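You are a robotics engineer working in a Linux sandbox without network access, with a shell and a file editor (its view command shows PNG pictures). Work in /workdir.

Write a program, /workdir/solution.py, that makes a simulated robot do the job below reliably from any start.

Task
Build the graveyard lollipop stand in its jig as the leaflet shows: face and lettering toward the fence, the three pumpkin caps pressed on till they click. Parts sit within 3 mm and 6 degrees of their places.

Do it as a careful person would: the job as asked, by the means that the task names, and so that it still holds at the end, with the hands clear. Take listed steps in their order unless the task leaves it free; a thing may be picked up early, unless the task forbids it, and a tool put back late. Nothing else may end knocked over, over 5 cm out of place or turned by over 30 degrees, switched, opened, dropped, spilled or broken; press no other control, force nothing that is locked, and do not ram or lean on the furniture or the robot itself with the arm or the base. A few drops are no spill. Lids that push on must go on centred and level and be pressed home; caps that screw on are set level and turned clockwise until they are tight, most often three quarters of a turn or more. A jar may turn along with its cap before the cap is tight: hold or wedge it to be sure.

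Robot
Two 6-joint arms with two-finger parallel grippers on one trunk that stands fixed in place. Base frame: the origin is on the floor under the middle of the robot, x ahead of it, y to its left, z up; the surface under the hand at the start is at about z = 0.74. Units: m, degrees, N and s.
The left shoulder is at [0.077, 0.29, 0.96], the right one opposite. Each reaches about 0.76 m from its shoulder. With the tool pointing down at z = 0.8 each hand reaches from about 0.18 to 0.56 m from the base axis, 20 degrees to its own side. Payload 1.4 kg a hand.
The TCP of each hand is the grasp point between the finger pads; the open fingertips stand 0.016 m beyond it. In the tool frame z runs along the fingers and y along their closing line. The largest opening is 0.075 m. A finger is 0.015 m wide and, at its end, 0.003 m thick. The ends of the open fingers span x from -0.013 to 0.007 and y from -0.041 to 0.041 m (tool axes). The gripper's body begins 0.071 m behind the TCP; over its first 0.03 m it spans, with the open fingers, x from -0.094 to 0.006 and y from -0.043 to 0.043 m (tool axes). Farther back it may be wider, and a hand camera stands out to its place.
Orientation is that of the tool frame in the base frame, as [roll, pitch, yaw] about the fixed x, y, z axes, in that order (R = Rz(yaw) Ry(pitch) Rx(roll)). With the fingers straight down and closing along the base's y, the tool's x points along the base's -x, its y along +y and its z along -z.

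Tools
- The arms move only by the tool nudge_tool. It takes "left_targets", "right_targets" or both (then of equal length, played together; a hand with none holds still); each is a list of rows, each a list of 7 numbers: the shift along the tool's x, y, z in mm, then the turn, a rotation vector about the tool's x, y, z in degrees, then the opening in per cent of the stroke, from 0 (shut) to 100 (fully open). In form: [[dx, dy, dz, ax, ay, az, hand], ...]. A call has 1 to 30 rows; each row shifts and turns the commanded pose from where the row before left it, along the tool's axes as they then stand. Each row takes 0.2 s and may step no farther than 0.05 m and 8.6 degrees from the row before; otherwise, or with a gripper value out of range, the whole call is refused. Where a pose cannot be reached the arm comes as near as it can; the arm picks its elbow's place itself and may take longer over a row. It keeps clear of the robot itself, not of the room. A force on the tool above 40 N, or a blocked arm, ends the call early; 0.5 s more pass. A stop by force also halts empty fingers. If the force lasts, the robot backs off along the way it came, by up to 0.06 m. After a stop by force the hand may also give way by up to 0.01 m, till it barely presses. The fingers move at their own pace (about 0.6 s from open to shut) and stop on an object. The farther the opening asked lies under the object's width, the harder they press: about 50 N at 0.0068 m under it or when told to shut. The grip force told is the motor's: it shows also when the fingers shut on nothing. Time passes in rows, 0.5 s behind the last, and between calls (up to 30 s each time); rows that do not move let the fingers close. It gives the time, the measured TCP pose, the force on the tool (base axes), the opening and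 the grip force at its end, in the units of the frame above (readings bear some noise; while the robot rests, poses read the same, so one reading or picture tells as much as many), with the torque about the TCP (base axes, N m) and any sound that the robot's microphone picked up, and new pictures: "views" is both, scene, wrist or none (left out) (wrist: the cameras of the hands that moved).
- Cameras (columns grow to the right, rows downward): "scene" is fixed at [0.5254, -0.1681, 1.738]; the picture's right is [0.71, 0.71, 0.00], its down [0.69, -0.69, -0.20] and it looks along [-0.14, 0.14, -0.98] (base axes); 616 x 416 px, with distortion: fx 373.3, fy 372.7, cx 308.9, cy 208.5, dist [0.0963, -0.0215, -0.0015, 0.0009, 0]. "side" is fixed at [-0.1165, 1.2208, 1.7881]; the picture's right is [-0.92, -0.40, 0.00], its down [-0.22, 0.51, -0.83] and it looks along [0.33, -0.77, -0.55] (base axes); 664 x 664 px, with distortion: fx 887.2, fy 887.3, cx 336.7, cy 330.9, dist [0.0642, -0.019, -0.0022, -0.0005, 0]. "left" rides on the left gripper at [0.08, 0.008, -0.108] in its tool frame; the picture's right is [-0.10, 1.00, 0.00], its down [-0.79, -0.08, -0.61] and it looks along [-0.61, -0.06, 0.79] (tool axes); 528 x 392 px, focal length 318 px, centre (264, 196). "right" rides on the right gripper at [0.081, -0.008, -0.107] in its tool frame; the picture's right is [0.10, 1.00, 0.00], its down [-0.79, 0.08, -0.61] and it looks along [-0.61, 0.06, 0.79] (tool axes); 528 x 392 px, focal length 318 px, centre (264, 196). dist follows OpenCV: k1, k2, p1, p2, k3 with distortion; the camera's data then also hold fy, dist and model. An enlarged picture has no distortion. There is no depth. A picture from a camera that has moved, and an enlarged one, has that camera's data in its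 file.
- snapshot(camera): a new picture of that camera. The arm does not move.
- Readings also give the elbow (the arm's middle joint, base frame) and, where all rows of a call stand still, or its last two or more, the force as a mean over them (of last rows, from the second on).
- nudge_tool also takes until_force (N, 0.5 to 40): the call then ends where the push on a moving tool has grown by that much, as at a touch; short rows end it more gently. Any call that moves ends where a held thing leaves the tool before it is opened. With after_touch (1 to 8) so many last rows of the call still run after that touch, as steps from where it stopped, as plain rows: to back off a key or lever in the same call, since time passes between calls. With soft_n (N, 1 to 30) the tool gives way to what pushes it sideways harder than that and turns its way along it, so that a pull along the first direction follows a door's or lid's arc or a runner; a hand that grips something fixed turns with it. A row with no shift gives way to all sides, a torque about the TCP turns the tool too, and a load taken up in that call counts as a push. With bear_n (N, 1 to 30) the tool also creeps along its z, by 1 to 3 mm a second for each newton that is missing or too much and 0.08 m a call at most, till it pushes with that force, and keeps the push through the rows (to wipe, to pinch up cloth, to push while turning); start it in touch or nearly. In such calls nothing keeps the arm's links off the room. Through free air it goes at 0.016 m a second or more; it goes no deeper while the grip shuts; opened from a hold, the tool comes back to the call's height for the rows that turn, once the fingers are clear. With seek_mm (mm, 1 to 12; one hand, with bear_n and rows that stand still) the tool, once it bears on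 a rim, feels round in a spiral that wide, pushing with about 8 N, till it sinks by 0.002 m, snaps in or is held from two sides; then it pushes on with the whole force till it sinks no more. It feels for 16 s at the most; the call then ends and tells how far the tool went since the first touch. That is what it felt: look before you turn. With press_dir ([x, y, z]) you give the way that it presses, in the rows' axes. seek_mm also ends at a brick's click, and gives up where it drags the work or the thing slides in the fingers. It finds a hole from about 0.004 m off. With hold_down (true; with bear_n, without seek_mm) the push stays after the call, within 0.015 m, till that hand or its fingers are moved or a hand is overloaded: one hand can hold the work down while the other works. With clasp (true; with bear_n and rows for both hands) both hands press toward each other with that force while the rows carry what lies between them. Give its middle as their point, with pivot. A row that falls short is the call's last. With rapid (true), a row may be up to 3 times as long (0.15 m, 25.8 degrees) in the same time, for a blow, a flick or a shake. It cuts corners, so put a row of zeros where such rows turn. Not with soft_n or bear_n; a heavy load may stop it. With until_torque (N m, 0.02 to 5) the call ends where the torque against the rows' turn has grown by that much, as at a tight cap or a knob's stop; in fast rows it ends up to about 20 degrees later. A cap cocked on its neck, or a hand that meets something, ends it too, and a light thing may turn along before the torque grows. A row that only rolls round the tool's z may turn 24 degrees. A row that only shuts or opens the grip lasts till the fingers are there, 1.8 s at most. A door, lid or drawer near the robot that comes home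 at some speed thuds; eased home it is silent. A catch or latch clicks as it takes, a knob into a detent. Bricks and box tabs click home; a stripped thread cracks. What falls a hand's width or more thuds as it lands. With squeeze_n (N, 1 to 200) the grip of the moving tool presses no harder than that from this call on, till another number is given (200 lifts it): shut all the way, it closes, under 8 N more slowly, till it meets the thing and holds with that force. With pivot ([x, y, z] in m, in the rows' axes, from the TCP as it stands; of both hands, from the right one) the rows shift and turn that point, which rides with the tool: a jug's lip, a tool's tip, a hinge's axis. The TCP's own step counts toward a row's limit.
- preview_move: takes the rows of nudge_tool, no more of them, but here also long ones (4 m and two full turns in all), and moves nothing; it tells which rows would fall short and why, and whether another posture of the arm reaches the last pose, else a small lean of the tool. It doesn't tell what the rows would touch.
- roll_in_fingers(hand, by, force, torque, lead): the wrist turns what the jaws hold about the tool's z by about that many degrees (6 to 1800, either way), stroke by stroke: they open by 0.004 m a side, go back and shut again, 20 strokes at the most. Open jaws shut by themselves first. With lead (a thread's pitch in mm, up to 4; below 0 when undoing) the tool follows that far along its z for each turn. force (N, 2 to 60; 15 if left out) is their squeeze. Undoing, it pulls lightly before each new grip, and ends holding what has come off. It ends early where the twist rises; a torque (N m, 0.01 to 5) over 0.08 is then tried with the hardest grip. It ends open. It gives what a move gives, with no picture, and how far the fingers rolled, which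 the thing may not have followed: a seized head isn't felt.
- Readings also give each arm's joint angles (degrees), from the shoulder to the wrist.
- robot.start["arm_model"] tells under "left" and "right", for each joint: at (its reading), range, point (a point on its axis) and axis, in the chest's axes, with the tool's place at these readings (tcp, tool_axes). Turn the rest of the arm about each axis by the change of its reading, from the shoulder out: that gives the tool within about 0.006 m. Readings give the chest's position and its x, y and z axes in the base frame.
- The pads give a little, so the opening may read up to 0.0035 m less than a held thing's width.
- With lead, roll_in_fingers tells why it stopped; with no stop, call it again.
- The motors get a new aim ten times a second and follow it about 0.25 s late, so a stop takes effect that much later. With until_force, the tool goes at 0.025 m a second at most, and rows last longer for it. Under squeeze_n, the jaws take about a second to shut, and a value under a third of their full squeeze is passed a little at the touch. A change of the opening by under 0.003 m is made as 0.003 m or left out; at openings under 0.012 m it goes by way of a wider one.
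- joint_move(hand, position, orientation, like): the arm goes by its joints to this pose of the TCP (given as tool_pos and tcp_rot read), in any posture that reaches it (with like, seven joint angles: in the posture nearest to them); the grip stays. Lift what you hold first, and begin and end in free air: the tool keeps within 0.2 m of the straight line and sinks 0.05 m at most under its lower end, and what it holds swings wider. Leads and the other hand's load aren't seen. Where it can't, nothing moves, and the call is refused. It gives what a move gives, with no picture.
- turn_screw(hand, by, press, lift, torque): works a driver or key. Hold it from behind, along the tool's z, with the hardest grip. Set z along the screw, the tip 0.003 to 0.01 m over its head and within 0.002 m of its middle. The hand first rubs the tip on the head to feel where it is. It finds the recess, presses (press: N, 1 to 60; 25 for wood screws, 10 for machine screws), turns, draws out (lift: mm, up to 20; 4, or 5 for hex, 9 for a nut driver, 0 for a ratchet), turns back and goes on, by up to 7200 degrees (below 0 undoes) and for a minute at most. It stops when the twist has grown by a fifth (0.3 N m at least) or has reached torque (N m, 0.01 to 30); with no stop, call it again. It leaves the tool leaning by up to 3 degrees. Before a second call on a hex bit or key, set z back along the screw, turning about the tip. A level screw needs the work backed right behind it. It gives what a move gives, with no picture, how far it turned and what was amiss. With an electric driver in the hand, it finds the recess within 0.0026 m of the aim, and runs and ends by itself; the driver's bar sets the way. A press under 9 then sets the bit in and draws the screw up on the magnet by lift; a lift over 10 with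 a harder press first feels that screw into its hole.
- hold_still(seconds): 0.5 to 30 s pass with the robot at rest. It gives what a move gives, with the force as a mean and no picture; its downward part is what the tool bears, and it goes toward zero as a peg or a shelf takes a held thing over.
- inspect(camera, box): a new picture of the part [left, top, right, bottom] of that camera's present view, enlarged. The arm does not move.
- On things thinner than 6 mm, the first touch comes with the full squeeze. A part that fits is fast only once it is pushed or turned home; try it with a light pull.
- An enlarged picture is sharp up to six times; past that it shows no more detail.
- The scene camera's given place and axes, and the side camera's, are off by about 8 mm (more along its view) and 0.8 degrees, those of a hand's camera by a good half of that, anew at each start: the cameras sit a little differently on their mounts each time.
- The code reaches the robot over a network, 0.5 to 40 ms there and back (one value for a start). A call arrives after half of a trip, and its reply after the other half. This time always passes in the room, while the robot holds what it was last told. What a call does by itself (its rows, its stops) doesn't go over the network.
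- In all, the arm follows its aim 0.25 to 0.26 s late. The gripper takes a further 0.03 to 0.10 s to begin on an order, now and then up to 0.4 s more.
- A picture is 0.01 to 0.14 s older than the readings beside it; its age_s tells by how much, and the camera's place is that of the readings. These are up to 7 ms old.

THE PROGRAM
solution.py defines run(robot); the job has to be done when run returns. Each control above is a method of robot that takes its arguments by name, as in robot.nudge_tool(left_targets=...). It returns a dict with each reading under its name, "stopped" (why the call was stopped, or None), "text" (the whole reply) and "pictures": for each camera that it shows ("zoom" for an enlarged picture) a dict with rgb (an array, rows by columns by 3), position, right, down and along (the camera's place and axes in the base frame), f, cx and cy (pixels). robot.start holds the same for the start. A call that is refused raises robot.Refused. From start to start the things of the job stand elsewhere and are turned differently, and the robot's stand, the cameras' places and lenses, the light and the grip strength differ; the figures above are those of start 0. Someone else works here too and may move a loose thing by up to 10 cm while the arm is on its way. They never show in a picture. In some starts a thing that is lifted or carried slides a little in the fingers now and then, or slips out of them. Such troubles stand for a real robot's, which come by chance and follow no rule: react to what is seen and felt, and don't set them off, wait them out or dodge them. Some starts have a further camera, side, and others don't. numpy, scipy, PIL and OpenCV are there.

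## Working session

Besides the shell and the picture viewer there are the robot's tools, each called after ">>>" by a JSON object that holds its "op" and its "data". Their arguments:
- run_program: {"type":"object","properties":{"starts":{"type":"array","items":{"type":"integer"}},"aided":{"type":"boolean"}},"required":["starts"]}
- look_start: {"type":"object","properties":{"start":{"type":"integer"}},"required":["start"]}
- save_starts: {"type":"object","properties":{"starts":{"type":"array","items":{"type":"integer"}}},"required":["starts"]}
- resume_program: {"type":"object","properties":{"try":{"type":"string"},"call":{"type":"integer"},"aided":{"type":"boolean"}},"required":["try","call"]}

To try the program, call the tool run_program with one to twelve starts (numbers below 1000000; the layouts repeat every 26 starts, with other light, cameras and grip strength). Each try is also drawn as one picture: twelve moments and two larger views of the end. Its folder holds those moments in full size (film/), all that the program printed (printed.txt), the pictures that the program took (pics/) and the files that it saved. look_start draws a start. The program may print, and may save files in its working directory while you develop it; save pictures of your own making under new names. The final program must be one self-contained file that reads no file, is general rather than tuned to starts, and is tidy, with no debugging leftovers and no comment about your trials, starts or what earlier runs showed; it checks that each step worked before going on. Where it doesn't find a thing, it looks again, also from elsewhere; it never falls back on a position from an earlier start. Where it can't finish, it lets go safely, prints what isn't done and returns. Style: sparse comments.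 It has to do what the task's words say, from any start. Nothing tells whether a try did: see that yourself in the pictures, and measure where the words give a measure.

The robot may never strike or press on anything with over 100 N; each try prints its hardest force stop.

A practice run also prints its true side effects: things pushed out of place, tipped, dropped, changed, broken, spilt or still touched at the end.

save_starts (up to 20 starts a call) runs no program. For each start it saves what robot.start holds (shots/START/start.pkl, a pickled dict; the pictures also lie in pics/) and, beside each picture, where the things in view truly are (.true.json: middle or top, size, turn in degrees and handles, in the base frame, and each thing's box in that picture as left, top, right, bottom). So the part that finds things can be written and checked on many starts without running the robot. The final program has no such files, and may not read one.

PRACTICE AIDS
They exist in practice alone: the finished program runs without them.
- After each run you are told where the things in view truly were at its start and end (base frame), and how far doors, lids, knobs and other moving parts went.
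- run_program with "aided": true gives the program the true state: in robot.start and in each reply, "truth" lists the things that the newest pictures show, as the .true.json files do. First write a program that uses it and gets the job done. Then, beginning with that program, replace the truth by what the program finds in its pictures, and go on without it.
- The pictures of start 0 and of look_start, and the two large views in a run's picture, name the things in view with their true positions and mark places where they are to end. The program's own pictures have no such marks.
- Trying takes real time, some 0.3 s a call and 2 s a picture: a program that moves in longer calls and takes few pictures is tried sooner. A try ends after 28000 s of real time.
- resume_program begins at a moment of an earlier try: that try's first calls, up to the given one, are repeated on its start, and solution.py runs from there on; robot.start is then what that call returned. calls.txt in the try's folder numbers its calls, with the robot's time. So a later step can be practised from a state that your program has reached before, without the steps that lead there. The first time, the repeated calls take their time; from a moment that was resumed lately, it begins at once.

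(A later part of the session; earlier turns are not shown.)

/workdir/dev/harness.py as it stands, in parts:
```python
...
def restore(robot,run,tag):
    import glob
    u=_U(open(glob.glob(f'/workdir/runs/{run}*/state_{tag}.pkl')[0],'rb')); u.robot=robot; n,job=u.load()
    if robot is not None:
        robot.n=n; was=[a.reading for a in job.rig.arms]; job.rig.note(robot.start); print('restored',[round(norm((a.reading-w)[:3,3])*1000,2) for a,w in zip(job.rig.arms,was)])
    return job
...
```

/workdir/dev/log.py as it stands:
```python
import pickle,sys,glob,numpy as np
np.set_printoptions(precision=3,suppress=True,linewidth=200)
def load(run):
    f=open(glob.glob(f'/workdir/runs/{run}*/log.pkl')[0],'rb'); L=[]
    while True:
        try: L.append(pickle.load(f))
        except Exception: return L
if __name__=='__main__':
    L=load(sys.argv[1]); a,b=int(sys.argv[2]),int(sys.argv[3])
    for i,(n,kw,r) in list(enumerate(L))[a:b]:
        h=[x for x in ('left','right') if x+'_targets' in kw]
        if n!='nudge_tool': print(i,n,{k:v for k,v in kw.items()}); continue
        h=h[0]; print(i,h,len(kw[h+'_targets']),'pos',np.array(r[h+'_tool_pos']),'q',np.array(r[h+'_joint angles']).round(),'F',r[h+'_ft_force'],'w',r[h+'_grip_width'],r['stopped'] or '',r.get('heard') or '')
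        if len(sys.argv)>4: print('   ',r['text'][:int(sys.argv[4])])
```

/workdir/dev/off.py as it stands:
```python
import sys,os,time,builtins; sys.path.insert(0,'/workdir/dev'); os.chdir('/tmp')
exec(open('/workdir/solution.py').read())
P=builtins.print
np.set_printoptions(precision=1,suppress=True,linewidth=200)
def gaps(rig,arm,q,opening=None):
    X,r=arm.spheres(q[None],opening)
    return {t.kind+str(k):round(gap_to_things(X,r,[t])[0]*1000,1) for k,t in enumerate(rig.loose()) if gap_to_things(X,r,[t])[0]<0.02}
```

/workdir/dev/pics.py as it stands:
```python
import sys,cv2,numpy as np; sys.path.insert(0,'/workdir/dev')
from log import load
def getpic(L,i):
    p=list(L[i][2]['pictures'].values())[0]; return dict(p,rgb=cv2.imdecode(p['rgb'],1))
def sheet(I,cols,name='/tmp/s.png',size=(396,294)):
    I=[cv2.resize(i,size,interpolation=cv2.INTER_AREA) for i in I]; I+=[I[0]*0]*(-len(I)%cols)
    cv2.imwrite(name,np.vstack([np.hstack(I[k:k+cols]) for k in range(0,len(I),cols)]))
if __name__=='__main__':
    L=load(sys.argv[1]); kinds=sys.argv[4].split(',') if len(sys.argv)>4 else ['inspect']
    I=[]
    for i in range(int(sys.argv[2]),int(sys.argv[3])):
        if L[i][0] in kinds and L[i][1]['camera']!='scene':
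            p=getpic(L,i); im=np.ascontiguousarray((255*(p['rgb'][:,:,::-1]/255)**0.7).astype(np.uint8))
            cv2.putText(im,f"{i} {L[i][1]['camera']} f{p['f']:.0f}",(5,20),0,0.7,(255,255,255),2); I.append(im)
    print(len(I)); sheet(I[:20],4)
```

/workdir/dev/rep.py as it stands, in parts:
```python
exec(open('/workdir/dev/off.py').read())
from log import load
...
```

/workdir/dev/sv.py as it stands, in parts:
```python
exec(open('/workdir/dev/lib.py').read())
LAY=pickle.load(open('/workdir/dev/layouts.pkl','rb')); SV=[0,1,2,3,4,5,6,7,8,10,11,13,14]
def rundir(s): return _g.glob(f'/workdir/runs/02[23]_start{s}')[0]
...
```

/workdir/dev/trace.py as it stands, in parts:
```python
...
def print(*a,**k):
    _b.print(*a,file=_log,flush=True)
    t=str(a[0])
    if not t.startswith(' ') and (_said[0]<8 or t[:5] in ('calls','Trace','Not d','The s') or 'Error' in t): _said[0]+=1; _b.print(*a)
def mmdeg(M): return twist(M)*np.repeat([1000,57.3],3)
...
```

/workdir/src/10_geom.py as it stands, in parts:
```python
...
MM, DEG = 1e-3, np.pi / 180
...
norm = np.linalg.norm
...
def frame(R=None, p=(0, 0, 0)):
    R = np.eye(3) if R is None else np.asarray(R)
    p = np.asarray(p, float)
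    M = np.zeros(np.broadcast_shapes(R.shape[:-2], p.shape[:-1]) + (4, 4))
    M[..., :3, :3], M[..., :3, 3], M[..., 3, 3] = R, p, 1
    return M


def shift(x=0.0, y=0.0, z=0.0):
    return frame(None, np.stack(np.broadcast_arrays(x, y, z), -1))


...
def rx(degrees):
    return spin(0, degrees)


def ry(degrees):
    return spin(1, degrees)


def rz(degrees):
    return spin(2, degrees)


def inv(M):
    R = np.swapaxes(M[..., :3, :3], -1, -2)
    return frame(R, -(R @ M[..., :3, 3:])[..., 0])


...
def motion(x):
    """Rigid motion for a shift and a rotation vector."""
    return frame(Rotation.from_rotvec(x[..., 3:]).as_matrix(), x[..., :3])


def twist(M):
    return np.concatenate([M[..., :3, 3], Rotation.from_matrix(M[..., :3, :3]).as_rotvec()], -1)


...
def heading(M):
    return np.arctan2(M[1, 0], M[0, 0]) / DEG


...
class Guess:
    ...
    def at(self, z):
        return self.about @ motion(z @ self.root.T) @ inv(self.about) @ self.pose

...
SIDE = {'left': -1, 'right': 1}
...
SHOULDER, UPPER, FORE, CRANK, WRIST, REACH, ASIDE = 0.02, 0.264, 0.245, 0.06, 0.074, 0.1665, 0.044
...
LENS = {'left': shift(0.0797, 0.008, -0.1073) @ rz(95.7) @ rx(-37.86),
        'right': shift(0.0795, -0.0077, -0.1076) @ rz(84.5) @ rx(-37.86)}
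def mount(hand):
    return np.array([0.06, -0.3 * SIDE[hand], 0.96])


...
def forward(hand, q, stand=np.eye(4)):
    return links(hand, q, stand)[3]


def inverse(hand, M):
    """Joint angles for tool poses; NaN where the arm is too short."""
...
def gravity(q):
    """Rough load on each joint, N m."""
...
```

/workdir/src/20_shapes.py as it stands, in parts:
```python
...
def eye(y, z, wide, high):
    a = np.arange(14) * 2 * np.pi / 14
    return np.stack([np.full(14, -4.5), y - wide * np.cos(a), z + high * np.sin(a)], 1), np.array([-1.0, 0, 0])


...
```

```bash
cd /workdir && cat > dev/c4.py <<'EOF'
exec(open('/workdir/dev/rep.py').read())
import glob,pickle
from scipy.optimize import least_squares
D={}
for d in sorted(glob.glob('/workdir/runs/*/state_w.pkl')):
    run=d.split('/')[-2]; s=int(run.split('start')[1]); rig=restore(None,run,'w').rig
    for arm,read,back,wh in rig.sightings:
        e=D.setdefault((s,arm.hand),{'base':rig.base.pose,'S':[]})
        if not any(norm(read-r)<0.05 for r,_,_ in e['S']): e['S'].append((read,back,wh))
pickle.dump(D,open('/workdir/dev/sightings.pkl','wb'))
P({k:len(v['S']) for k,v in D.items()})
c=pickle.load(open('/workdir/runs/023_start2/cal.pkl','rb')); P(type(c),len(c)); P(str(c)[:600])
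EOF
python3 dev/c4.py; python3 - <<'EOF'
import pickle
s=pickle.load(open('/workdir/shots/2/start.pkl','rb')); print(s['arm_model']['left']); print({k:v for k,v in s['pictures']['left'].items() if k!='rgb'})
s=pickle.load(open('/workdir/shots/0/start.pkl','rb')); print({k:v for k,v in s['pictures']['left'].items() if k!='rgb'})
EOF
```

```text
{(0, 'left'): 24, (0, 'right'): 24, (3, 'left'): 24, (3, 'right'): 24, (1, 'left'): 24, (1, 'right'): 24, (2, 'left'): 24, (2, 'right'): 24, (4, 'left'): 24, (4, 'right'): 24, (6, 'left'): 24, (6, 'right'): 24, (7, 'left'): 24, (7, 'right'): 24, (8, 'left'): 12, (8, 'right'): 12}
<class 'tuple'> 3
(array([-0.692,  0.186, -0.114, -0.652,  1.949, -2.04 ,  5.536,  0.042,  0.629,  0.   , -0.743, -2.152, -0.518,  0.   ,  0.   , -1.243, -1.371,  1.931,  0.187, -0.496, -0.121,  0.098,  1.066, -0.756,
        1.21 , -0.122,  0.   , -0.315,  1.204, -1.228,  3.396, -0.925, -0.94 ,  0.   ,  0.049, -0.952,  0.378,  0.   ,  0.   ,  0.68 , -0.418,  2.225, -0.62 , -0.279, -0.616, -0.011, -1.09 , -0.01 ,
       -0.761, -0.253,  0.   ]), array([[ 1.   , -0.005,  0.   ,  0.557],
       [ 0.005,  1.   ,  0.   , -0.088],
       [ 0.   ,  0.   ,  1.   ,  0.768],
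       [ 0.   ,  0.   ,  0.   ,  1.   ]]), [(
{'at': [-22.8, 6.47, 0.0, 102.51, 71.42, 90.55, -22.99], 'range': [[-148.0, 173.0], [-88.0, 118.0], [0.0, 0.0], [2.0, 175.0], [-88.0, 88.0], [2.0, 178.0], [-118.0, 118.0]], 'point': [[0.06, 0.3, -0.0409], [0.0784, 0.3077, 0.0], [0.0784, 0.3077, 0.0], [0.1059, 0.3192, 0.2623], [0.3374, 0.4166, 0.2394], [0.3734, 0.4317, 0.1651], [0.3366, 0.4166, 0.1301]], 'axis': [[0.0, 0.0, -1.0], [-0.3875, 0.9219, 0.0], [0.0, 0.0, 0.0], [-0.3875, 0.9219, 0.0], [-0.3875, 0.9219, 0.0], [0.9219, 0.3874, -0.0069], [0.0101, -0.0063, 0.9999]], 'slides': [False, False, False, False, False, False, False], 'tcp': [0.2913, 0.4176, -0.0005], 'tool_axes': [[-0.9999, 0.0034, 0.0101], [0.0035, 1.0, 0.0062], [-0.0101, 0.0063, -0.9999]]}
{'position': array([0.2128, 0.4251, 1.0677]), 'right': array([0.1   , 0.995 , 0.0045]), 'down': array([ 0.7935, -0.0824,  0.603 ]), 'along': array([ 0.6004, -0.0567, -0.7977]), 'f': 317.8, 'cx': 264.0, 'cy': 196.0, 'age_s': 0.031}
{'position': array([0.2297, 0.1352, 1.0712]), 'right': array([ 9.99e-02,  9.95e-01, -5.00e-04]), 'down': array([ 0.7828, -0.0782,  0.6174]), 'along': array([ 0.6142, -0.0621, -0.7867]), 'f': 317.8, 'cx': 264.0, 'cy': 196.0, 'age_s': 0.04}
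```

```bash
cd /workdir && cat > dev/c5.py <<'EOF'
exec(open('/workdir/dev/off.py').read())
import pickle
from scipy.optimize import least_squares
D=pickle.load(open('/workdir/dev/sightings.pkl','rb'))
def chain(hand,q,E):
    """E: 7x6 perturbations before each joint and at the camera"""
    s=SIDE[hand]; q=q.T; m=motion(E)
    M=frame(None,mount(hand))@m[0]@rz(s*q[0])@shift(SHOULDER)@m[1]@ry(q[1])@shift(z=UPPER)@m[2]@ry(q[2])@shift(-CRANK,0,FORE)@m[3]@ry(q[3])
    return M@shift(z=WRIST)@m[4]@rx(s*(q[4]-90))@m[5]@rz(s*q[5])@shift(ASIDE,0,REACH)@LENS[hand]@m[6]
def solve(key,geo=0.0,back=0.0,sag=1.0,off=4.0,scale=0.0,verbose=False):
    hand=key[1]; S=D[key]['S']; Q=np.array([s[0] for s in S]); B=np.array([s[1] for s in S]); W=np.array([s[2] for s in S]); G=gravity(Q)
    sd=np.r_[[off]*6,np.array([0,.04,.12,.2,0,0])*sag,[back]*6,np.tile([geo*MM]*3+[geo*DEG]*3,6),[6*MM]*3,[.5*DEG]*3,[8*MM]*3,[.7*DEG]*3,scale]
    def res(z,raw=False):
        x=z*sd; q=Q+x[:6]+x[6:12]*G+x[12:18]*np.tanh(G/0.1)
        cam=inv(D[key]['base']@motion(x[60:66]))@chain(hand,q,x[18:60].reshape(7,6))
        Bs=B.copy(); Bs[:,2,3]*=1+x[66]
        r=twist(Bs@cam)
        return r*np.repeat([1000,57.3],3) if raw else np.r_[(W@r[...,None]).ravel(),z]
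    o=least_squares(res,np.zeros(len(sd))); R=res(o.x,True); x=o.x*sd
    P(key,f'geo{geo} back{back} sag{sag} cost {2*o.cost:.0f} rms {np.sqrt((R[:,:3]**2).sum(1).mean()):.1f} {np.sqrt((R[:,3:]**2).sum(1).mean()):.2f}','off',x[:6],'sag',(x[7:10]*100).round(),'bl',x[13:16],'cam',x[54:57]*1000,'sc',round(x[66]*100,1))
    if verbose:
        P((x[18:60].reshape(7,6)*np.repeat([1000,57.3],3)))
        for q,r in zip(Q,R): P(q.round(),r)
if __name__=='__main__':
  for key in [(2,'left'),(2,'right'),(4,'right'),(7,'right'),(0,'left')]:
    solve(key); solve(key,back=2); solve(key,sag=10); solve(key,scale=0.02); solve(key,geo=2)
EOF
python3 dev/c5.py
```

```text
(2, 'left') geo0.0 back0.0 sag1.0 cost 805 rms 3.7 0.44 off [-1.  -1.9 -2.4  8.9  0.1  1.6] sag [12.  1. 13.] bl [-0.  0.  0.] cam [-6.  -4.5  6. ] sc 0.0
(2, 'left') geo0.0 back2 sag1.0 cost 802 rms 3.7 0.44 off [-1.  -1.5 -1.9  5.8  0.1  1.6] sag [12.  1. 12.] bl [-0.4 -0.5  3. ] cam [-6.  -4.5  5.9] sc 0.0
(2, 'left') geo0.0 back0.0 sag10 cost 789 rms 3.7 0.44 off [-1.  -3.1 -2.2  9.2  0.1  1.6] sag [19. -5. 47.] bl [0. 0. 0.] cam [-6.1 -4.1  5.3] sc 0.0
(2, 'left') geo0.0 back0.0 sag1.0 cost 804 rms 3.7 0.44 off [-1.  -1.8 -2.4  8.9  0.1  1.6] sag [12.  1. 11.] bl [-0. -0. -0.] cam [-6.  -4.4  3.6] sc 0.7
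(2, 'left') geo2 back0.0 sag1.0 cost 392 rms 2.4 0.25 off [-0.8 -1.3 -1.9  5.3  0.4  2.3] sag [  8. -12. -19.] bl [-0. -0. -0.] cam [-4.6 -4.5  6.8] sc 0.0
(2, 'right') geo0.0 back0.0 sag1.0 cost 371 rms 2.4 0.27 off [-0.4  0.8 -1.9  4.8 -1.3 -2.9] sag [ 3.  5. 46.] bl [-0.  0.  0.] cam [ 2.6 -2.1  8.8] sc 0.0
(2, 'right') geo0.0 back2 sag1.0 cost 355 rms 2.3 0.26 off [-0.5  0.9 -1.3  4.4 -1.3 -3. ] sag [ 2.  0. 22.] bl [ 0.2 -0.3  0.3] cam [ 2.6 -2.1  8.8] sc 0.0
(2, 'right') geo0.0 back0.0 sag10 cost 360 rms 2.4 0.27 off [-0.4  0.1 -1.2  5.2 -1.3 -2.9] sag [  8. -13.  88.] bl [-0.  0. -0.] cam [ 2.7 -1.8  8.4] sc 0.0
(2, 'right') geo0.0 back0.0 sag1.0 cost 345 rms 2.4 0.27 off [-0.5  0.7 -1.7  4.7 -1.3 -3. ] sag [ 4.  2. 49.] bl [ 0. -0. -0.] cam [ 2.6 -2.   1.3] sc 2.6
(2, 'right') geo2 back0.0 sag1.0 cost 184 rms 1.5 0.22 off [-0.4  3.1 -1.   4.4 -1.1 -2. ] sag [  1. -17.   3.] bl [-0. -0.  0.] cam [2.2 0.5 3.9] sc 0.0
(4, 'right') geo0.0 back0.0 sag1.0 cost 329 rms 2.1 0.34 off [-0.7 -0.7  0.1  3.6  1.7 -2.1] sag [  5. -21.  36.] bl [-0. -0.  0.] cam [-2.3 -5.5  5.4] sc 0.0
(4, 'right') geo0.0 back2 sag1.0 cost 322 rms 2.1 0.34 off [-0.7 -0.4  0.2 -0.1  1.7 -2.1] sag [  5. -23.  25.] bl [-0.1  0.   3.7] cam [-2.3 -5.6  5.5] sc 0.0
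(4, 'right') geo0.0 back0.0 sag10 cost 303 rms 2.2 0.33 off [-0.7 -2.1  3.5  4.2  1.7 -2. ] sag [ 14. -92.  95.] bl [-0. -0. -0.] cam [-2.4 -5.1  5. ] sc 0.0
(4, 'right') geo0.0 back0.0 sag1.0 cost 323 rms 2.1 0.33 off [-0.7 -0.9  0.2  3.5  1.7 -2.1] sag [  6. -21.  42.] bl [ 0. -0.  0.] cam [-2.3 -5.6  1.1] sc 1.5
(4, 'right') geo2 back0.0 sag1.0 cost 176 rms 1.6 0.29 off [-0.5  1.4 -0.3  2.4  0.8 -1.4] sag [  3. -20.   2.] bl [-0.  0.  0.] cam [-2.9 -4.9  3.5] sc 0.0
(7, 'right') geo0.0 back0.0 sag1.0 cost 46 rms 1.0 0.17 off [-1.2  0.3 -0.4  1.9 -2.   3.8] sag [ 3.  3. 24.] bl [-0. -0. -0.] cam [-1.   2.6 -0.9] sc 0.0
(7, 'right') geo0.0 back2 sag1.0 cost 45 rms 1.0 0.17 off [-1.2  0.2 -0.2  1.7 -2.   3.8] sag [ 3.  1. 16.] bl [ 0.1 -0.1  0.3] cam [-1.   2.6 -0.8] sc 0.0
(7, 'right') geo0.0 back0.0 sag10 cost 42 rms 1.0 0.17 off [-1.2 -0.1 -0.2  2.1 -2.   3.8] sag [ 5. -3. 46.] bl [ 0. -0. -0.] cam [-1.   2.7 -1. ] sc 0.0
(7, 'right') geo0.0 back0.0 sag1.0 cost 46 rms 1.0 0.17 off [-1.2  0.3 -0.4  1.9 -2.   3.8] sag [ 3.  3. 25.] bl [ 0.  0. -0.] cam [-1.   2.6 -1.6] sc 0.2
(7, 'right') geo2 back0.0 sag1.0 cost 34 rms 0.9 0.16 off [-0.8  0.5 -0.1  1.  -1.3  3.3] sag [-0.  0.  8.] bl [ 0. -0.  0.] cam [-1.1  1.9  0.4] sc 0.0
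(0, 'left') geo0.0 back0.0 sag1.0 cost 38 rms 1.1 0.18 off [-0.5 -0.5 -0.1  1.5  1.2 -3.5] sag [ 4.  0. 25.] bl [-0.  0.  0.] cam [-3.2 -3.7  0.2] sc 0.0
(0, 'left') geo0.0 back2 sag1.0 cost 34 rms 1.1 0.17 off [-0.5 -0.2  0.2  1.3  1.1 -3.5] sag [ 3. -4. 13.] bl [-0.1  0.   0.1] cam [-3.2 -3.8  0.3] sc 0.0
(0, 'left') geo0.0 back0.0 sag10 cost 33 rms 1.1 0.18 off [-0.5 -0.9  0.3  1.7  1.2 -3.5] sag [ 7. -8. 44.] bl [ 0. -0. -0.] cam [-3.2 -3.7  0.1] sc 0.0
(0, 'left') geo0.0 back0.0 sag1.0 cost 38 rms 1.1 0.18 off [-0.5 -0.5 -0.   1.5  1.2 -3.5] sag [ 4. -0. 25.] bl [-0.  0.  0.] cam [-3.2 -3.7 -0.5] sc 0.2
(0, 'left') geo2 back0.0 sag1.0 cost 32 rms 1.1 0.19 off [-0.5 -0.2 -0.2  1.2  0.7 -2.8] sag [ 3.  0. 18.] bl [ 0. -0. -0.] cam [-3.2 -3.3 -0.3] sc 0.0
```

```bash
cd /workdir && cat > dev/c6.py <<'EOF'
src=open('/workdir/dev/c5.py').read().replace("if __name__=='__main__'","if 0")
exec(src)
solve((2,'left'),verbose=True)
exec(src.replace("[6*MM]*3,[.5*DEG]*3,","[20*MM]*3,[4*DEG]*3,"))
for key in [(2,'left'),(2,'right'),(4,'right'),(7,'right'),(0,'left')]: solve(key)
solve((2,'left'),verbose=True)
EOF
python3 dev/c6.py
```

```text
(2, 'left') geo0.0 back0.0 sag1.0 cost 805 rms 3.7 0.44 off [-1.  -1.9 -2.4  8.9  0.1  1.6] sag [12.  1. 13.] bl [-0.  0.  0.] cam [-6.  -4.5  6. ] sc 0.0
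[[ 0.  -0.  -0.  -0.   0.  -0. ]
 [ 0.  -0.  -0.  -0.   0.   0. ]
 [ 0.   0.   0.  -0.   0.   0. ]
 [-0.   0.  -0.  -0.   0.  -0. ]
 [ 0.   0.  -0.  -0.  -0.   0. ]
 [-0.  -0.   0.  -0.  -0.   0. ]
 [-6.  -4.5  6.  -0.  -0.2 -0. ]]
[  14.   44.   77.   31.   55. -100.] [-5.5  0.4 -2.6  0.1 -0.  -0.2]
[ 64.  57.  40.  72. 122.  80.] [ 0.8  1.2 -0.1  0.3  0.5  0.1]
[29. 43. 71. 39. 65. 48.] [-3.3 -1.  -2.  -0.2  0.2 -0.3]
[ 41.  27. 114. -12.  98. -88.] [-2.1 -0.   1.3  0.3 -0.3 -0.2]
[ 33.  21. 112.   6.  74.  36.] [-5.6 -0.4  0.3 -0.3  0.2 -0.1]
[ 21.  61.  38.  65.  61. -55.] [ 2.2  1.4  0.7 -0.1 -0.2  0.3]
[ 15.  62.  41.  64.  52. -61.] [ 1.9  2.2  0.7 -0.1 -0.1  0.3]
[ 29.  61.  32.  68.  74. -42.] [ 2.3  1.3  1.3 -0.  -0.3  0.4]
[ 54.  40.  74.  38. 108.  97.] [-2.9  1.4 -0.2 -0.3  0.5 -0.1]
[ 57.  59.  44.  62. 125.  15.] [-1.7 -1.4 -3.5  0.6 -0.   0. ]
[  23.   56.   50.   47.   61. -111.] [-1.8 -2.  -2.2  0.  -0.2  0.1]
[ 27.  61.  26.  73.  75. -62.] [ 3.4 -0.4  0.7 -0.  -0.3  0.5]
[  14.   44.   78.   31.   55. -100.] [-6.   0.9 -2.3  0.  -0.  -0.2]
[ 64.  58.  40.  72. 122.  80.] [ 0.6  1.2 -0.9  0.2  0.5  0.2]
[29. 43. 71. 39. 64. 48.] [-3.5 -0.6 -2.1 -0.2  0.2 -0.3]
[ 41.  26. 114. -12.  98. -88.] [-2.3 -0.3  1.   0.3 -0.2 -0.3]
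[ 33.  22. 112.   6.  74.  36.] [-5.9 -0.7  0.2 -0.3  0.2 -0. ]
[ 21.  61.  37.  66.  61. -55.] [ 2.   1.7  0.8 -0.  -0.2  0.3]
[ 15.  61.  42.  64.  52. -61.] [ 1.5  1.7  1.1 -0.1 -0.1  0.3]
[ 29.  61.  33.  67.  74. -41.] [ 1.9  1.1  0.8  0.  -0.2  0.3]
[ 28.  58.  41.  61.  72. -33.] [ 0.2  0.8  1.2 -0.1 -0.2  0.2]
[ 51.  53.  48.  57. 105.  93.] [-0.6  1.7 -0.2 -0.2  0.6  0. ]
[ 61.  48.  63.  53. 128.  32.] [-1.5  0.3 -2.9  0.5  0.   0. ]
[ 44.  28. 102.   7.  91.  96.] [-4.9 -0.3  0.6 -0.4  0.2 -0.3]
(2, 'left') geo0.0 back0.0 sag1.0 cost 803 rms 3.7 0.44 off [-1.  -1.9 -2.4  8.9  0.1  1.1] sag [12.  1. 13.] bl [-0.  0. -0.] cam [-7.2 -4.5  6.1] sc 0.0
(2, 'right') geo0.0 back0.0 sag1.0 cost 368 rms 2.4 0.27 off [-0.4  0.8 -1.9  4.7 -1.3 -1.5] sag [ 2.  5. 46.] bl [ 0.  0. -0.] cam [-0.3 -2.3  8.9] sc 0.0
(4, 'right') geo0.0 back0.0 sag1.0 cost 327 rms 2.1 0.34 off [-0.7 -0.6  0.1  3.6  1.7 -1.2] sag [  5. -21.  36.] bl [-0.  0. -0.] cam [-4.2 -5.6  5.5] sc 0.0
(7, 'right') geo0.0 back0.0 sag1.0 cost 44 rms 1.0 0.17 off [-1.2  0.3 -0.4  1.9 -2.   2. ] sag [ 3.  3. 24.] bl [ 0. -0.  0.] cam [ 2.7  2.8 -0.8] sc 0.0
(0, 'left') geo0.0 back0.0 sag1.0 cost 37 rms 1.1 0.18 off [-0.5 -0.5 -0.1  1.5  1.2 -1.8] sag [ 4.  0. 25.] bl [-0.  0.  0.] cam [ 0.5 -3.8  0.1] sc 0.0
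(2, 'left') geo0.0 back0.0 sag1.0 cost 803 rms 3.7 0.44 off [-1.  -1.9 -2.4  8.9  0.1  1.1] sag [12.  1. 13.] bl [-0.  0. -0.] cam [-7.2 -4.5  6.1] sc 0.0
[[ 0.  -0.  -0.  -0.   0.  -0. ]
 [ 0.  -0.  -0.   0.   0.  -0. ]
 [ 0.  -0.   0.  -0.   0.   0. ]
 [ 0.  -0.  -0.  -0.   0.   0. ]
 [ 0.   0.   0.  -0.   0.   0. ]
 [ 0.   0.  -0.   0.  -0.   0. ]
 [-7.2 -4.5  6.1 -0.   0.2 -0.5]]
[  14.   44.   77.   31.   55. -100.] [-5.5  0.4 -2.5  0.1 -0.  -0.2]
[ 64.  57.  40.  72. 122.  80.] [ 0.8  1.2 -0.1  0.3  0.5  0.1]
[29. 43. 71. 39. 65. 48.] [-3.3 -1.1 -2.  -0.2  0.2 -0.3]
[ 41.  27. 114. -12.  98. -88.] [-2.1 -0.   1.3  0.3 -0.3 -0.2]
[ 33.  21. 112.   6.  74.  36.] [-5.6 -0.4  0.3 -0.3  0.2 -0.1]
[ 21.  61.  38.  65.  61. -55.] [ 2.2  1.4  0.7 -0.1 -0.2  0.3]
[ 15.  62.  41.  64.  52. -61.] [ 1.9  2.2  0.7 -0.1 -0.1  0.3]
[ 29.  61.  32.  68.  74. -42.] [ 2.3  1.2  1.3 -0.  -0.3  0.4]
[ 54.  40.  74.  38. 108.  97.] [-2.9  1.4 -0.2 -0.3  0.5 -0.1]
[ 57.  59.  44.  62. 125.  15.] [-1.7 -1.4 -3.5  0.6 -0.   0. ]
[  23.   56.   50.   47.   61. -111.] [-1.8 -2.  -2.2  0.  -0.2  0.1]
[ 27.  61.  26.  73.  75. -62.] [ 3.4 -0.4  0.7 -0.  -0.3  0.5]
[  14.   44.   78.   31.   55. -100.] [-6.   0.9 -2.3  0.  -0.  -0.2]
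[ 64.  58.  40.  72. 122.  80.] [ 0.6  1.2 -0.9  0.2  0.5  0.2]
[29. 43. 71. 39. 64. 48.] [-3.5 -0.7 -2.1 -0.2  0.2 -0.3]
[ 41.  26. 114. -12.  98. -88.] [-2.3 -0.3  1.   0.3 -0.2 -0.3]
[ 33.  22. 112.   6.  74.  36.] [-5.9 -0.7  0.2 -0.3  0.2 -0. ]
[ 21.  61.  37.  66.  61. -55.] [ 2.   1.7  0.8 -0.  -0.2  0.3]
[ 15.  61.  42.  64.  52. -61.] [ 1.5  1.7  1.1 -0.1 -0.1  0.3]
[ 29.  61.  33.  67.  74. -41.] [ 1.9  1.   0.8  0.  -0.2  0.3]
[ 28.  58.  41.  61.  72. -33.] [ 0.2  0.8  1.2 -0.1 -0.2  0.2]
[ 51.  53.  48.  57. 105.  93.] [-0.6  1.7 -0.2 -0.2  0.6  0. ]
[ 61.  48.  63.  53. 128.  32.] [-1.4  0.3 -2.9  0.5  0.  -0. ]
[ 44.  28. 102.   7.  91.  96.] [-4.9 -0.3  0.6 -0.4  0.2 -0.3]
```

```bash
cd /workdir && cat > dev/c7.py <<'EOF'
exec(open('/workdir/dev/c5.py').read().replace("if __name__=='__main__'","if 0"))
def solve2(key,feat,name,verbose=False):
    hand=key[1]; S=D[key]['S']; Q=np.array([s[0] for s in S]); B=np.array([s[1] for s in S]); W=np.array([s[2] for s in S]); G=gravity(Q)
    F=feat(Q) # n,6,k
    sd=np.r_[[4]*6,np.array([0,.04,.12,.2,0,0]),[6*MM]*3,[.5*DEG]*3,[8*MM]*3,[.7*DEG]*3,[2.5*MM]*3,[.5*DEG]*3,np.ones(F.shape[-1])]
    def res(z,raw=False):
        x=z*sd; q=Q+x[:6]+x[6:12]*G+F@x[30:]
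        E=np.zeros((7,6)); E[6]=x[12:18]; E[0]=x[24:30]
        r=twist(B@inv(D[key]['base']@motion(x[18:24]))@chain(hand,q,E))
        return r*np.repeat([1000,57.3],3) if raw else np.r_[(W@r[...,None]).ravel(),z]
    o=least_squares(res,np.zeros(len(sd))); R=res(o.x,True); x=o.x*sd
    P(key,name,f'cost {2*o.cost:.0f} rms {np.sqrt((R[:,:3]**2).sum(1).mean()):.1f} {np.sqrt((R[:,3:]**2).sum(1).mean()):.2f}','off',x[:6],'sag',(x[7:10]*100).round(),'cam',x[12:15]*1000,'X',x[30:])
    if verbose:
        for q,r in zip(Q,R): P(q.round(),r)
Q0=np.array([20,40,70,40,90,0])
gain=lambda Q:3*np.eye(6)*((Q-Q0)*DEG)[:,None]
sincos=lambda Q:np.concatenate([3*np.eye(6)*np.sin((Q-Q0)*DEG)[:,None],3*np.eye(6)*(np.cos((Q-Q0)*DEG)-1)[:,None]],2)
def cross(Q): return np.concatenate([3*np.eye(6)[:,[j]][None]*((Q-Q0)*DEG)[:,None] for j in range(6)],2)
if __name__=='__main__':
  for key in [(2,'left'),(2,'right'),(4,'right'),(7,'right'),(0,'left')]:
    solve2(key,gain,'gain'); solve2(key,sincos,'sincos'); solve2(key,cross,'cross')
EOF
python3 dev/c7.py
```

```text
(2, 'left') gain cost 639 rms 3.8 0.39 off [-1.1  0.5 -4.2  8.   0.   1.7] sag [ 2. 13. 86.] cam [-5.5 -9.  13.7] X [ 0.3  0.7  0.7  0.6 -0.  -0. ]
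(2, 'left') sincos cost 517 rms 3.3 0.37 off [-1.1  2.  -5.5  7.5 -0.3  1.4] sag [ 5. 32. 59.] cam [-4.8 -8.4 12.5] X [-0.2  0.3  0.4  0.4 -0.3 -0.1 -0.9  1.8 -1.5  0.9 -0.8 -0. ]
(2, 'left') cross cost 119 rms 1.4 0.24 off [-1.2  2.7 -5.4  8.1  0.1  0.9] sag [ 0. -3.  4.] cam [-3.  -6.7  9.1] X [-0.2 -0.1 -0.   0.2  0.  -0.   0.1  0.8 -0.   0.  -0.6 -0.   0.6 -1.1  0.6 -0.   1.1  0.1 -0.1 -0.5 -1.1 -0.1 -1.3 -0.1  0.2  0.1  0.7  1.  -0.1 -0.1 -0.4 -1.9 -1.3 -0.2 -0.  -0.1]
(2, 'right') gain cost 360 rms 2.3 0.27 off [-0.5  0.9 -2.2  4.4 -1.5 -3. ] sag [-1.  5. 64.] cam [ 2.5 -2.   8.8] X [ 0.   0.1  0.1  0.2  0.2 -0. ]
(2, 'right') sincos cost 202 rms 1.9 0.20 off [-0.5  1.6 -1.9  4.4 -1.6 -3.1] sag [ 1.  6. 29.] cam [ 2.6 -2.6  8.8] X [-0.  -0.3 -0.5  0.1 -0.2 -0.   0.1  1.9 -1.7  1.2 -0.6 -0. ]
(2, 'right') cross cost 41 rms 0.6 0.12 off [-0.7  3.7 -5.5  7.  -1.5 -3.6] sag [-1. -4.  2.] cam [ 2.5 -1.   6.5] X [-0.5  0.1 -0.1  0.   0.1  0.  -0.  -0.5 -0.6  0.1 -0.4 -0.1  0.8  0.1  0.7 -0.2  0.5  0.2 -0.1  0.6 -0.5 -0.3 -1.  -0.1  0.4  0.6  0.7  0.6 -0.4  0.  -0.4 -0.4 -0.5 -0.1 -0.1  0. ]
(4, 'right') gain cost 252 rms 2.2 0.39 off [-0.6  1.9 -3.5  3.1  1.7 -1.9] sag [-1. -4. 68.] cam [-2.7 -6.4  7.1] X [-0.1  0.6  0.9  0.8  0.2 -0. ]
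(4, 'right') sincos cost 169 rms 1.8 0.30 off [-0.7  0.7 -2.9  3.   1.6 -1.9] sag [ 2. 11. 30.] cam [-2.8 -5.8  5.8] X [-0.2  0.2  0.3  0.4  0.2 -0.  -0.9  1.  -0.8 -0.5  0.5  0. ]
(4, 'right') cross cost 63 rms 1.2 0.23 off [-0.5  1.6 -3.3  5.2  1.5 -2.1] sag [-1. -2.  5.] cam [-2.1 -6.1  5. ] X [-0.  -0.7 -0.9 -0.6  0.1 -0.   0.5  0.2 -0.   0.3 -0.4 -0.1 -0.3 -1.3 -0.4 -0.7  0.6  0.1  0.1 -0.3 -1.3 -0.8 -0.3 -0.  -0.2  0.9  0.8  0.4 -0.   0.  -0.3 -0.1 -0.   0.   0.1 -0. ]
(7, 'right') gain cost 38 rms 1.1 0.16 off [-1.2  0.4 -0.7  2.2 -2.   3.8] sag [ 1.  4. 21.] cam [-1.   2.7 -1. ] X [-0.   0.1 -0.  -0.   0.  -0. ]
(7, 'right') sincos cost 34 rms 1.0 0.17 off [-1.2  0.4 -0.7  2.2 -2.1  3.8] sag [ 1.  6. 16.] cam [-1.   2.6 -0.9] X [-0.   0.1 -0.  -0.1 -0.1 -0.  -0.2  0.1 -0.  -0.  -0.4 -0. ]
(7, 'right') cross cost 21 rms 0.8 0.13 off [-0.9  0.6 -0.5  2.1 -1.4  3.9] sag [0. 3. 1.] cam [-0.9  2.3  0. ] X [-0.1 -0.5 -0.3 -0.   0.1  0.   0.4 -0.2 -0.2 -0.  -0.   0.  -0.2 -0.1 -0.1 -0.1  0.1  0.   0.3 -0.  -0.  -0.  -0.2 -0.  -0.3  0.1  0.2  0.1  0.1  0.   0.1 -0.3 -0.1  0.1 -0.  -0. ]
(0, 'left') gain cost 32 rms 1.0 0.17 off [-0.4  0.  -0.2  1.7  1.2 -3.5] sag [ 1.  3. 25.] cam [-3.2 -3.5 -0.2] X [-0.   0.1 -0.  -0.  -0.1 -0. ]
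(0, 'left') sincos cost 28 rms 1.1 0.17 off [-0.4  0.1 -0.5  1.9  1.2 -3.4] sag [ 1.  5. 15.] cam [-3.1 -3.6 -0.1] X [-0.   0.1 -0.  -0.1 -0.1 -0.   0.1  0.4 -0.2  0.1 -0.   0. ]
(0, 'left') cross cost 20 rms 0.9 0.14 off [-0.2  0.7 -0.7  2.   1.5 -3.4] sag [ 0. -1.  2.] cam [-3.1 -4.   0.9] X [-0.2 -0.1 -0.1 -0.   0.1  0.   0.2  0.1 -0.2 -0.2 -0.1  0.   0.  -0.1  0.4  0.3  0.1 -0.   0.2 -0.  -0.3 -0.3 -0.2  0.  -0.2  0.  -0.  -0.  -0.  -0.  -0.3  0.2  0.1  0.1  0.2  0. ]
```

```bash
cd /workdir && cat > dev/c8.py <<'EOF'
exec(open('/workdir/dev/c5.py').read().replace("if __name__=='__main__'","if 0"))
def solve3(key,model,n,name,verbose=False):
    hand=key[1]; S=D[key]['S']; Q=np.array([s[0] for s in S]); B=np.array([s[1] for s in S]); W=np.array([s[2] for s in S]); G=gravity(Q)
    sd=np.r_[[3]*6,np.array([0,.04,.12,.2,0,0]),[6*MM]*3,[.5*DEG]*3,[8*MM]*3,[.7*DEG]*3,[2.5*MM]*3,[.5*DEG]*3,np.ones(n)]
    def res(z,raw=False):
        x=z*sd; q=Q+x[:6]+x[6:12]*G; at=frame(None,mount(hand))
        T=at@motion(x[24:30])@inv(at)@model(hand,Q,q,x[30:])
        r=twist(B@inv(D[key]['base']@motion(x[18:24]))@T@LENS[hand]@motion(x[12:18]))
        if raw==2: return T
        return r*np.repeat([1000,57.3],3) if raw else np.r_[(W@r[...,None]).ravel(),z]
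    o=least_squares(res,np.zeros(len(sd))); R=res(o.x,True); x=o.x*sd
    P(key,name,f'cost {2*o.cost:.0f} rms {np.sqrt((R[:,:3]**2).sum(1).mean()):.1f} {np.sqrt((R[:,3:]**2).sum(1).mean()):.2f}','off',x[:6],'sag',(x[7:10]*100).round(),'cam',x[12:15]*1000,'X',3*x[30:])
    if verbose:
        for q,r,T in zip(Q,R,res(o.x,2)): P(q.round(),r,(T-forward(hand,q))[:3,3]*1000)
def mB(hand,Q,q,x): return frame(forward(hand,q+3*x)[:,:3,:3],forward(hand,q)[:,:3,3])
def mC(hand,Q,q,x):
    T=forward(hand,q); return frame(motion(np.r_[0,0,0,3*x[:3]*DEG])[:3,:3]@T[:,:3,:3],T[:,:3,3])@motion(np.r_[0,0,0,3*x[3:]*DEG])
if __name__=='__main__':
  for key in [(2,'left'),(2,'right'),(4,'right'),(7,'right'),(0,'left')]:
    solve3(key,mB,6,'B'); solve3(key,mC,6,'C')
EOF
python3 dev/c8.py
```

```text
(2, 'left') B cost 691 rms 3.3 0.39 off [-0.9 -2.7 -2.   9.7  1.3  0.1] sag [ 18. -13.  34.] cam [-5.8 -3.2  4.3] X [ 0.5 -0.2 -0.2 -0.2 -1.7  1.9]
(2, 'left') C cost 728 rms 3.5 0.42 off [-1.2 -2.3 -1.9  9.   0.4  2.2] sag [15. -9. 17.] cam [-4.5 -4.8  6.1] X [-0.   0.9 -0.8 -0.  -0.1  0.4]
(2, 'right') B cost 358 rms 2.3 0.27 off [-0.3  1.2 -1.9  5.4 -1.2 -1.3] sag [ 3.  0. 50.] cam [ 1.5 -1.2  7.3] X [-0.2 -0.3 -0.3 -0.3 -0.2 -1.7]
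(2, 'right') C cost 367 rms 2.4 0.27 off [-0.4  0.5 -1.8  5.  -1.3 -1.4] sag [ 3.  2. 48.] cam [ 1.  -1.4  8.4] X [ 0.3 -0.5  0.   0.2 -0.3 -1.6]
(4, 'right') B cost 323 rms 2.1 0.34 off [-0.7 -0.2  0.2  3.8  1.5 -1.1] sag [  5. -22.  34.] cam [-3.  -5.2  4.7] X [ 0.1 -0.2 -0.2 -0.2  0.2 -0.9]
(4, 'right') C cost 316 rms 2.2 0.34 off [-0.6 -0.7  0.1  3.6  1.9 -1.5] sag [  5. -21.  40.] cam [-2.7 -5.9  5.6] X [ 0.7  0.  -0.3  0.1  0.1 -0.8]
(7, 'right') B cost 40 rms 0.9 0.17 off [-1.4  0.6 -0.1  1.6 -2.2  2. ] sag [ 1.  0. 19.] cam [-0.2  2.4 -0.2] X [0.5 0.  0.  0.  0.2 1.9]
(7, 'right') C cost 38 rms 1.0 0.16 off [-1.3  0.7 -0.2  1.7 -2.   1.9] sag [ 1.  1. 18.] cam [-0.7  2.4 -0.3] X [0.2 0.2 0.3 0.4 0.  1.9]
(0, 'left') B cost 37 rms 1.1 0.18 off [-0.5 -0.5 -0.   1.4  1.  -1.7] sag [ 4.  0. 24.] cam [-1.8 -4.   0.3] X [ 0.1  0.   0.   0.   0.2 -1.8]
(0, 'left') C cost 36 rms 1.1 0.18 off [-0.4 -0.3 -0.   1.4  1.2 -1.6] sag [ 4.  0. 26.] cam [-1.7 -4.   0.4] X [-0.   0.3  0.1 -0.1 -0.   1.9]
```

```bash
cd /workdir && cat > dev/c9.py <<'EOF'
exec(open('/workdir/dev/c5.py').read().replace("if __name__=='__main__'","if 0").replace("[geo*MM]*3","[geo*5*MM]*3").replace("for q,r in zip(Q,R): P(q.round(),r)","pass"))
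for key in [(2,'left'),(2,'right'),(4,'right')]: solve(key,geo=3,verbose=True)
EOF
python3 dev/c9.py
```

```text
(2, 'left') geo3 back0.0 sag1.0 cost 308 rms 2.2 0.26 off [-0.4  0.3 -0.9  3.6  0.1  2.2] sag [  4.  -5. -28.] bl [-0.  0.  0.] cam [-3.8 -0.   1.4] sc 0.0
[[ -0.6  -3.4  -9.8   2.1  -1.2   0.2]
 [-32.3   0.6  -9.6  -1.1   0.1   0.2]
 [  3.6   0.9  11.8   1.1  -0.5  -1.3]
 [-17.1   1.2   9.2   0.2   2.    0.1]
 [ -2.3   1.3  -0.3  -0.    2.1  -0.1]
 [ -2.2  11.7   7.   -0.   -0.5  -1.2]
 [ -3.8  -0.    1.4   0.2  -0.2  -0.1]]
(2, 'right') geo3 back0.0 sag1.0 cost 124 rms 1.5 0.22 off [-0.6  2.2 -0.3  1.2 -0.9 -1.6] sag [  1. -15.  -6.] bl [-0.  0. -0.] cam [2.3 1.7 1.6] sc 0.0
[[  8.4   2.8   0.9  -0.1  -0.3  -0.3]
 [ -9.3   1.7   0.8   0.7   1.2  -0.3]
 [  7.6   1.7  -7.7  -0.7  -0.2  -0.3]
 [ -5.6   1.8   1.5  -0.    0.7  -0.9]
 [  4.3   1.8 -16.6  -0.5   0.5  -0.6]
 [  4.4   0.7   1.5  -0.5   0.   -0.9]
 [  2.3   1.7   1.6  -0.2  -0.2  -0.2]]
(4, 'right') geo3 back0.0 sag1.0 cost 124 rms 1.8 0.30 off [-0.6  1.  -1.   1.2  0.6 -1.3] sag [  2.  -7. -12.] bl [-0. -0.  0.] cam [-2.9 -2.1 -0.9] sc 0.0
[[  6.9   4.   -5.1   0.1   0.3  -0.3]
 [-27.2   2.6  -5.1   0.8   0.6  -0.4]
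 [  6.    2.3  -2.3  -0.3  -0.6  -0.8]
 [ -9.2   2.4   7.9   0.2   0.7  -0.5]
 [ -3.3   2.4 -14.6   0.3   0.9  -0.9]
 [ -3.1  -0.5   3.7   0.3   0.3  -0.7]
 [ -2.9  -2.1  -0.9   0.2  -0.1  -0.1]]
```

```bash
cd /workdir && cat > dev/c10.py <<'EOF'
exec(open('/workdir/dev/c5.py').read().replace("if __name__=='__main__'","if 0"))
LAY=pickle.load(open('/workdir/dev/layouts.pkl','rb'))
for key,cam in [((2,'left'),(-3,-6.7,9.1)),((2,'right'),(2.5,-1,6.5))]:
    P(key,LAY[key[0]]['base'][:3,3]*1000,D[key]['base'][:3,3]*1000,heading(D[key]['base']))
    base=shift(*LAY[key[0]]['base'][:2,3],0.766); hand=key[1]; seen=[]
    for read,back,wh in sorted(D[key]['S'],key=lambda s:s[0][2]):
        if any(norm(read-r)<5 for r in seen): continue
        seen.append(read)
        T=base@inv(back)@inv(LENS[hand]@shift(*np.array(cam)*MM)); R=forward(hand,read)
        w=twist(frame((T@inv(R))[:3,:3]))[3:]/DEG
        P(read.round(),'dp',(T-R)[:3,3]*1000,'rot arm',rz(-SIDE[hand]*read[0])[:3,:3]@w,'tool',mmdeg(inv(R)@T)[3:],'dq',inverse(hand,T)-read)
EOF
python3 dev/c10.py
```

```text
(2, 'left') [551.3 -85.6 766. ] [540.8 -84.8 768. ] 0.20584039987591524
[ 27.  61.  26.  73.  75. -62.] dp [-16.3  21.5  -9.4] rot arm [-0.   7.4  2.7] tool [ 5.3  3.9 -4.3] dq [-1.2  nan  nan  nan  0.5  1.5]
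[ 29.  61.  32.  68.  74. -42.] dp [-13.8  21.6  -8.5] rot arm [-0.   7.4  2.5] tool [ 3.6  5.4 -4.3] dq [ -1.3   6.7 -12.3  12.6   0.4   1.3]
[ 21.  61.  37.  66.  61. -55.] dp [-13.9  18.9  -7.6] rot arm [0.2 7.7 2.2] tool [ 4.2  4.  -5.6] dq [ -1.3   6.5 -11.8  12.5   0.5   1. ]
[ 64.  58.  40.  72. 122.  80.] dp [ 9.  22.2 -9.5] rot arm [0.2 5.6 1.5] tool [-5.5  0.4  1.7] dq [-1.9  3.9 -5.8  7.2  0.3 -0.5]
[ 28.  58.  41.  61.  72. -33.] dp [-10.9  20.4  -7.6] rot arm [0.1 7.3 2.3] tool [ 2.7  5.7 -4.4] dq [-1.3  5.4 -9.6 11.2  0.4  1. ]
[ 15.  62.  41.  64.  52. -61.] dp [-13.4  16.3  -6.8] rot arm [0.4 7.9 2. ] tool [ 4.   3.2 -6.3] dq [ -1.2   6.3 -11.4  12.3   0.6   1. ]
[ 57.  59.  44.  62. 125.  15.] dp [ 5.9 20.3 -6.9] rot arm [0.2 5.4 1.6] tool [-2.   5.   1.9] dq [-1.8  4.7 -7.5  8.1  0.2 -0.2]
[ 51.  53.  48.  57. 105.  93.] dp [  5.   20.5 -15.1] rot arm [-0.1  5.9  1.6] tool [-6.1 -0.8  0. ] dq [-1.7  4.6 -7.1  8.4 -0.  -0.1]
[  23.   56.   50.   47.   61. -111.] dp [ -7.   18.1 -17.4] rot arm [0.  7.6 2.1] tool [ 5.7 -1.1 -5.4] dq [-1.2  5.2 -9.1 11.   0.5  1. ]
[ 61.  48.  63.  53. 128.  32.] dp [ 8.1 20.6 -7.5] rot arm [0.2 5.4 1.6] tool [-3.3  4.1  2.2] dq [-1.9  2.9 -3.6  5.8  0.2 -0.5]
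[29. 43. 71. 39. 64. 48.] dp [  2.4  15.3 -11.1] rot arm [-0.   7.1  1.6] tool [-4.8  3.3 -4.4] dq [-1.6  4.8 -7.5  9.9  0.  -0. ]
[ 54.  40.  74.  38. 108.  97.] dp [  6.6  20.2 -17.4] rot arm [-0.3  5.9  1.5] tool [-6.  -1.2  0.4] dq [-1.9  2.9 -3.5  6.5 -0.3 -0.3]
[  14.   44.   77.   31.   55. -100.] dp [ -2.6  11.6 -15. ] rot arm [0.1 7.2 1.8] tool [ 5.2  0.1 -5.3] dq [-0.9  4.8 -8.1 10.   0.5  0.8]
[ 44.  28. 102.   7.  91.  96.] dp [  6.3  16.6 -21. ] rot arm [-0.6  6.3  1.5] tool [-6.3 -1.2 -1.3] dq [-2.   2.9 -3.5  7.  -0.7 -0.1]
[ 33.  22. 112.   6.  74.  36.] dp [  3.4  16.7 -15.7] rot arm [-0.5  6.8  1.6] tool [-4.1  4.6 -3.4] dq [-2.2  3.4 -4.2  7.7 -0.7 -0.3]
[ 41.  27. 114. -12.  98. -88.] dp [  6.6  16.  -23.4] rot arm [-0.8  6.   1.5] tool [ 6.2  0.9 -0.8] dq [-2.1  2.8 -3.4  6.6 -0.9  0.2]
(2, 'right') [551.3 -85.6 766. ] [540.8 -84.8 768. ] 0.20584039987591524
[  16.   63.   33.   76.   78. -107.] dp [ -9.3  -6.3 -11.7] rot arm [1.1 4.3 2.4] tool [-4.  -2.7 -1.2] dq [-0.9  5.9 -9.8  8.8 -1.4 -3.2]
[ 45.  63.  37.  82. 123.  52.] dp [ -0.5 -15.1  -4.8] rot arm [1.  6.  1.8] tool [ 2.6  3.2 -4.9] dq [-1.3  5.1 -8.1  6.9 -0.7 -3.8]
[ 17.  59.  40.  73.  79. -69.] dp [-6.3 -7.2 -8.1] rot arm [0.9 3.8 2.4] tool [-4.4  0.4 -1.5] dq [-0.9  4.8 -7.5  7.3 -1.2 -3.3]
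[ 33.  58.  41.  73. 103. 114.] dp [ -7.4 -12.2 -11.2] rot arm [0.7 5.6 2.5] tool [ 4.9 -1.  -3.6] dq [-1.1  5.1 -8.   7.8 -1.  -3.6]
[29. 53. 46. 74. 93. 77.] dp [ -5.1 -12.   -7.7] rot arm [0.3 4.9 2.5] tool [ 4.4  1.7 -2.7] dq [-1.1  5.  -7.7  7.4 -0.6 -3.5]
[ 18.  51.  49.  73.  84. -28.] dp [-2.1 -7.9 -4.9] rot arm [0.6 3.8 2.5] tool [-2.7  3.1 -1.9] dq [-0.9  4.8 -7.5  6.9 -0.9 -3.3]
[ 16.  46.  51.  78.  82. -15.] dp [-1.2 -7.3 -3.2] rot arm [0.6 3.6 2.5] tool [-1.9  3.6 -1.9] dq [-0.9  5.  -7.7  6.9 -0.8 -3.3]
[ 50.  51.  55.  72. 123.  99.] dp [  2.5 -16.4  -9.5] rot arm [0.7 6.3 1.9] tool [ 4.4  0.1 -5. ] dq [-1.7  3.9 -5.2  5.4 -0.6 -4.3]
[  16.   45.   57.   67.   84. -100.] dp [ 0.2 -3.8 -8.3] rot arm [0.8 3.6 2.6] tool [-3.6 -2.  -2. ] dq [-0.9  4.6 -7.1  6.5 -1.4 -3.4]
[ 50.  43.  74.  61. 128.  52.] dp [  4.6 -15.5  -4.9] rot arm [0.6 6.3 1.9] tool [ 2.6  2.9 -5.3] dq [-1.8  3.  -3.5  4.1 -0.5 -4.6]
[ 52.  36.  85.  54. 129.  48.] dp [  4.8 -15.6  -5.3] rot arm [0.5 6.4 1.9] tool [ 2.4  3.  -5.5] dq [-1.9  2.6 -2.7  3.5 -0.6 -4.8]
[ 25.  26. 101.  25.  87.  90.] dp [ -1.9  -8.5 -13.1] rot arm [-0.8  4.5  2.9] tool [ 4.6  0.6 -2.7] dq [-1.2  3.3 -4.   5.4 -1.  -4. ]
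[ 41.  21. 116.  11. 126. -39.] dp [ 7.3 -9.4 -9.9] rot arm [-0.6  6.   2.7] tool [-2.8  2.  -5.6] dq [-1.9  2.5 -2.1  2.6 -1.7 -5.2]
[ 28.  10. 122.  10.  87.  81.] dp [ -0.2  -9.7 -15. ] rot arm [-1.3  4.5  2.7] tool [ 4.4  1.3 -2.8] dq [-1.6  3.1 -2.9  4.5 -1.3 -4.3]
[ 39.   9. 127.  11. 115.   3.] dp [  3.3 -12.1 -10.2] rot arm [-0.9  5.5  2.7] tool [-0.6  3.8 -4.8] dq [-2.   2.7 -1.9  2.6 -1.6 -4.9]
```

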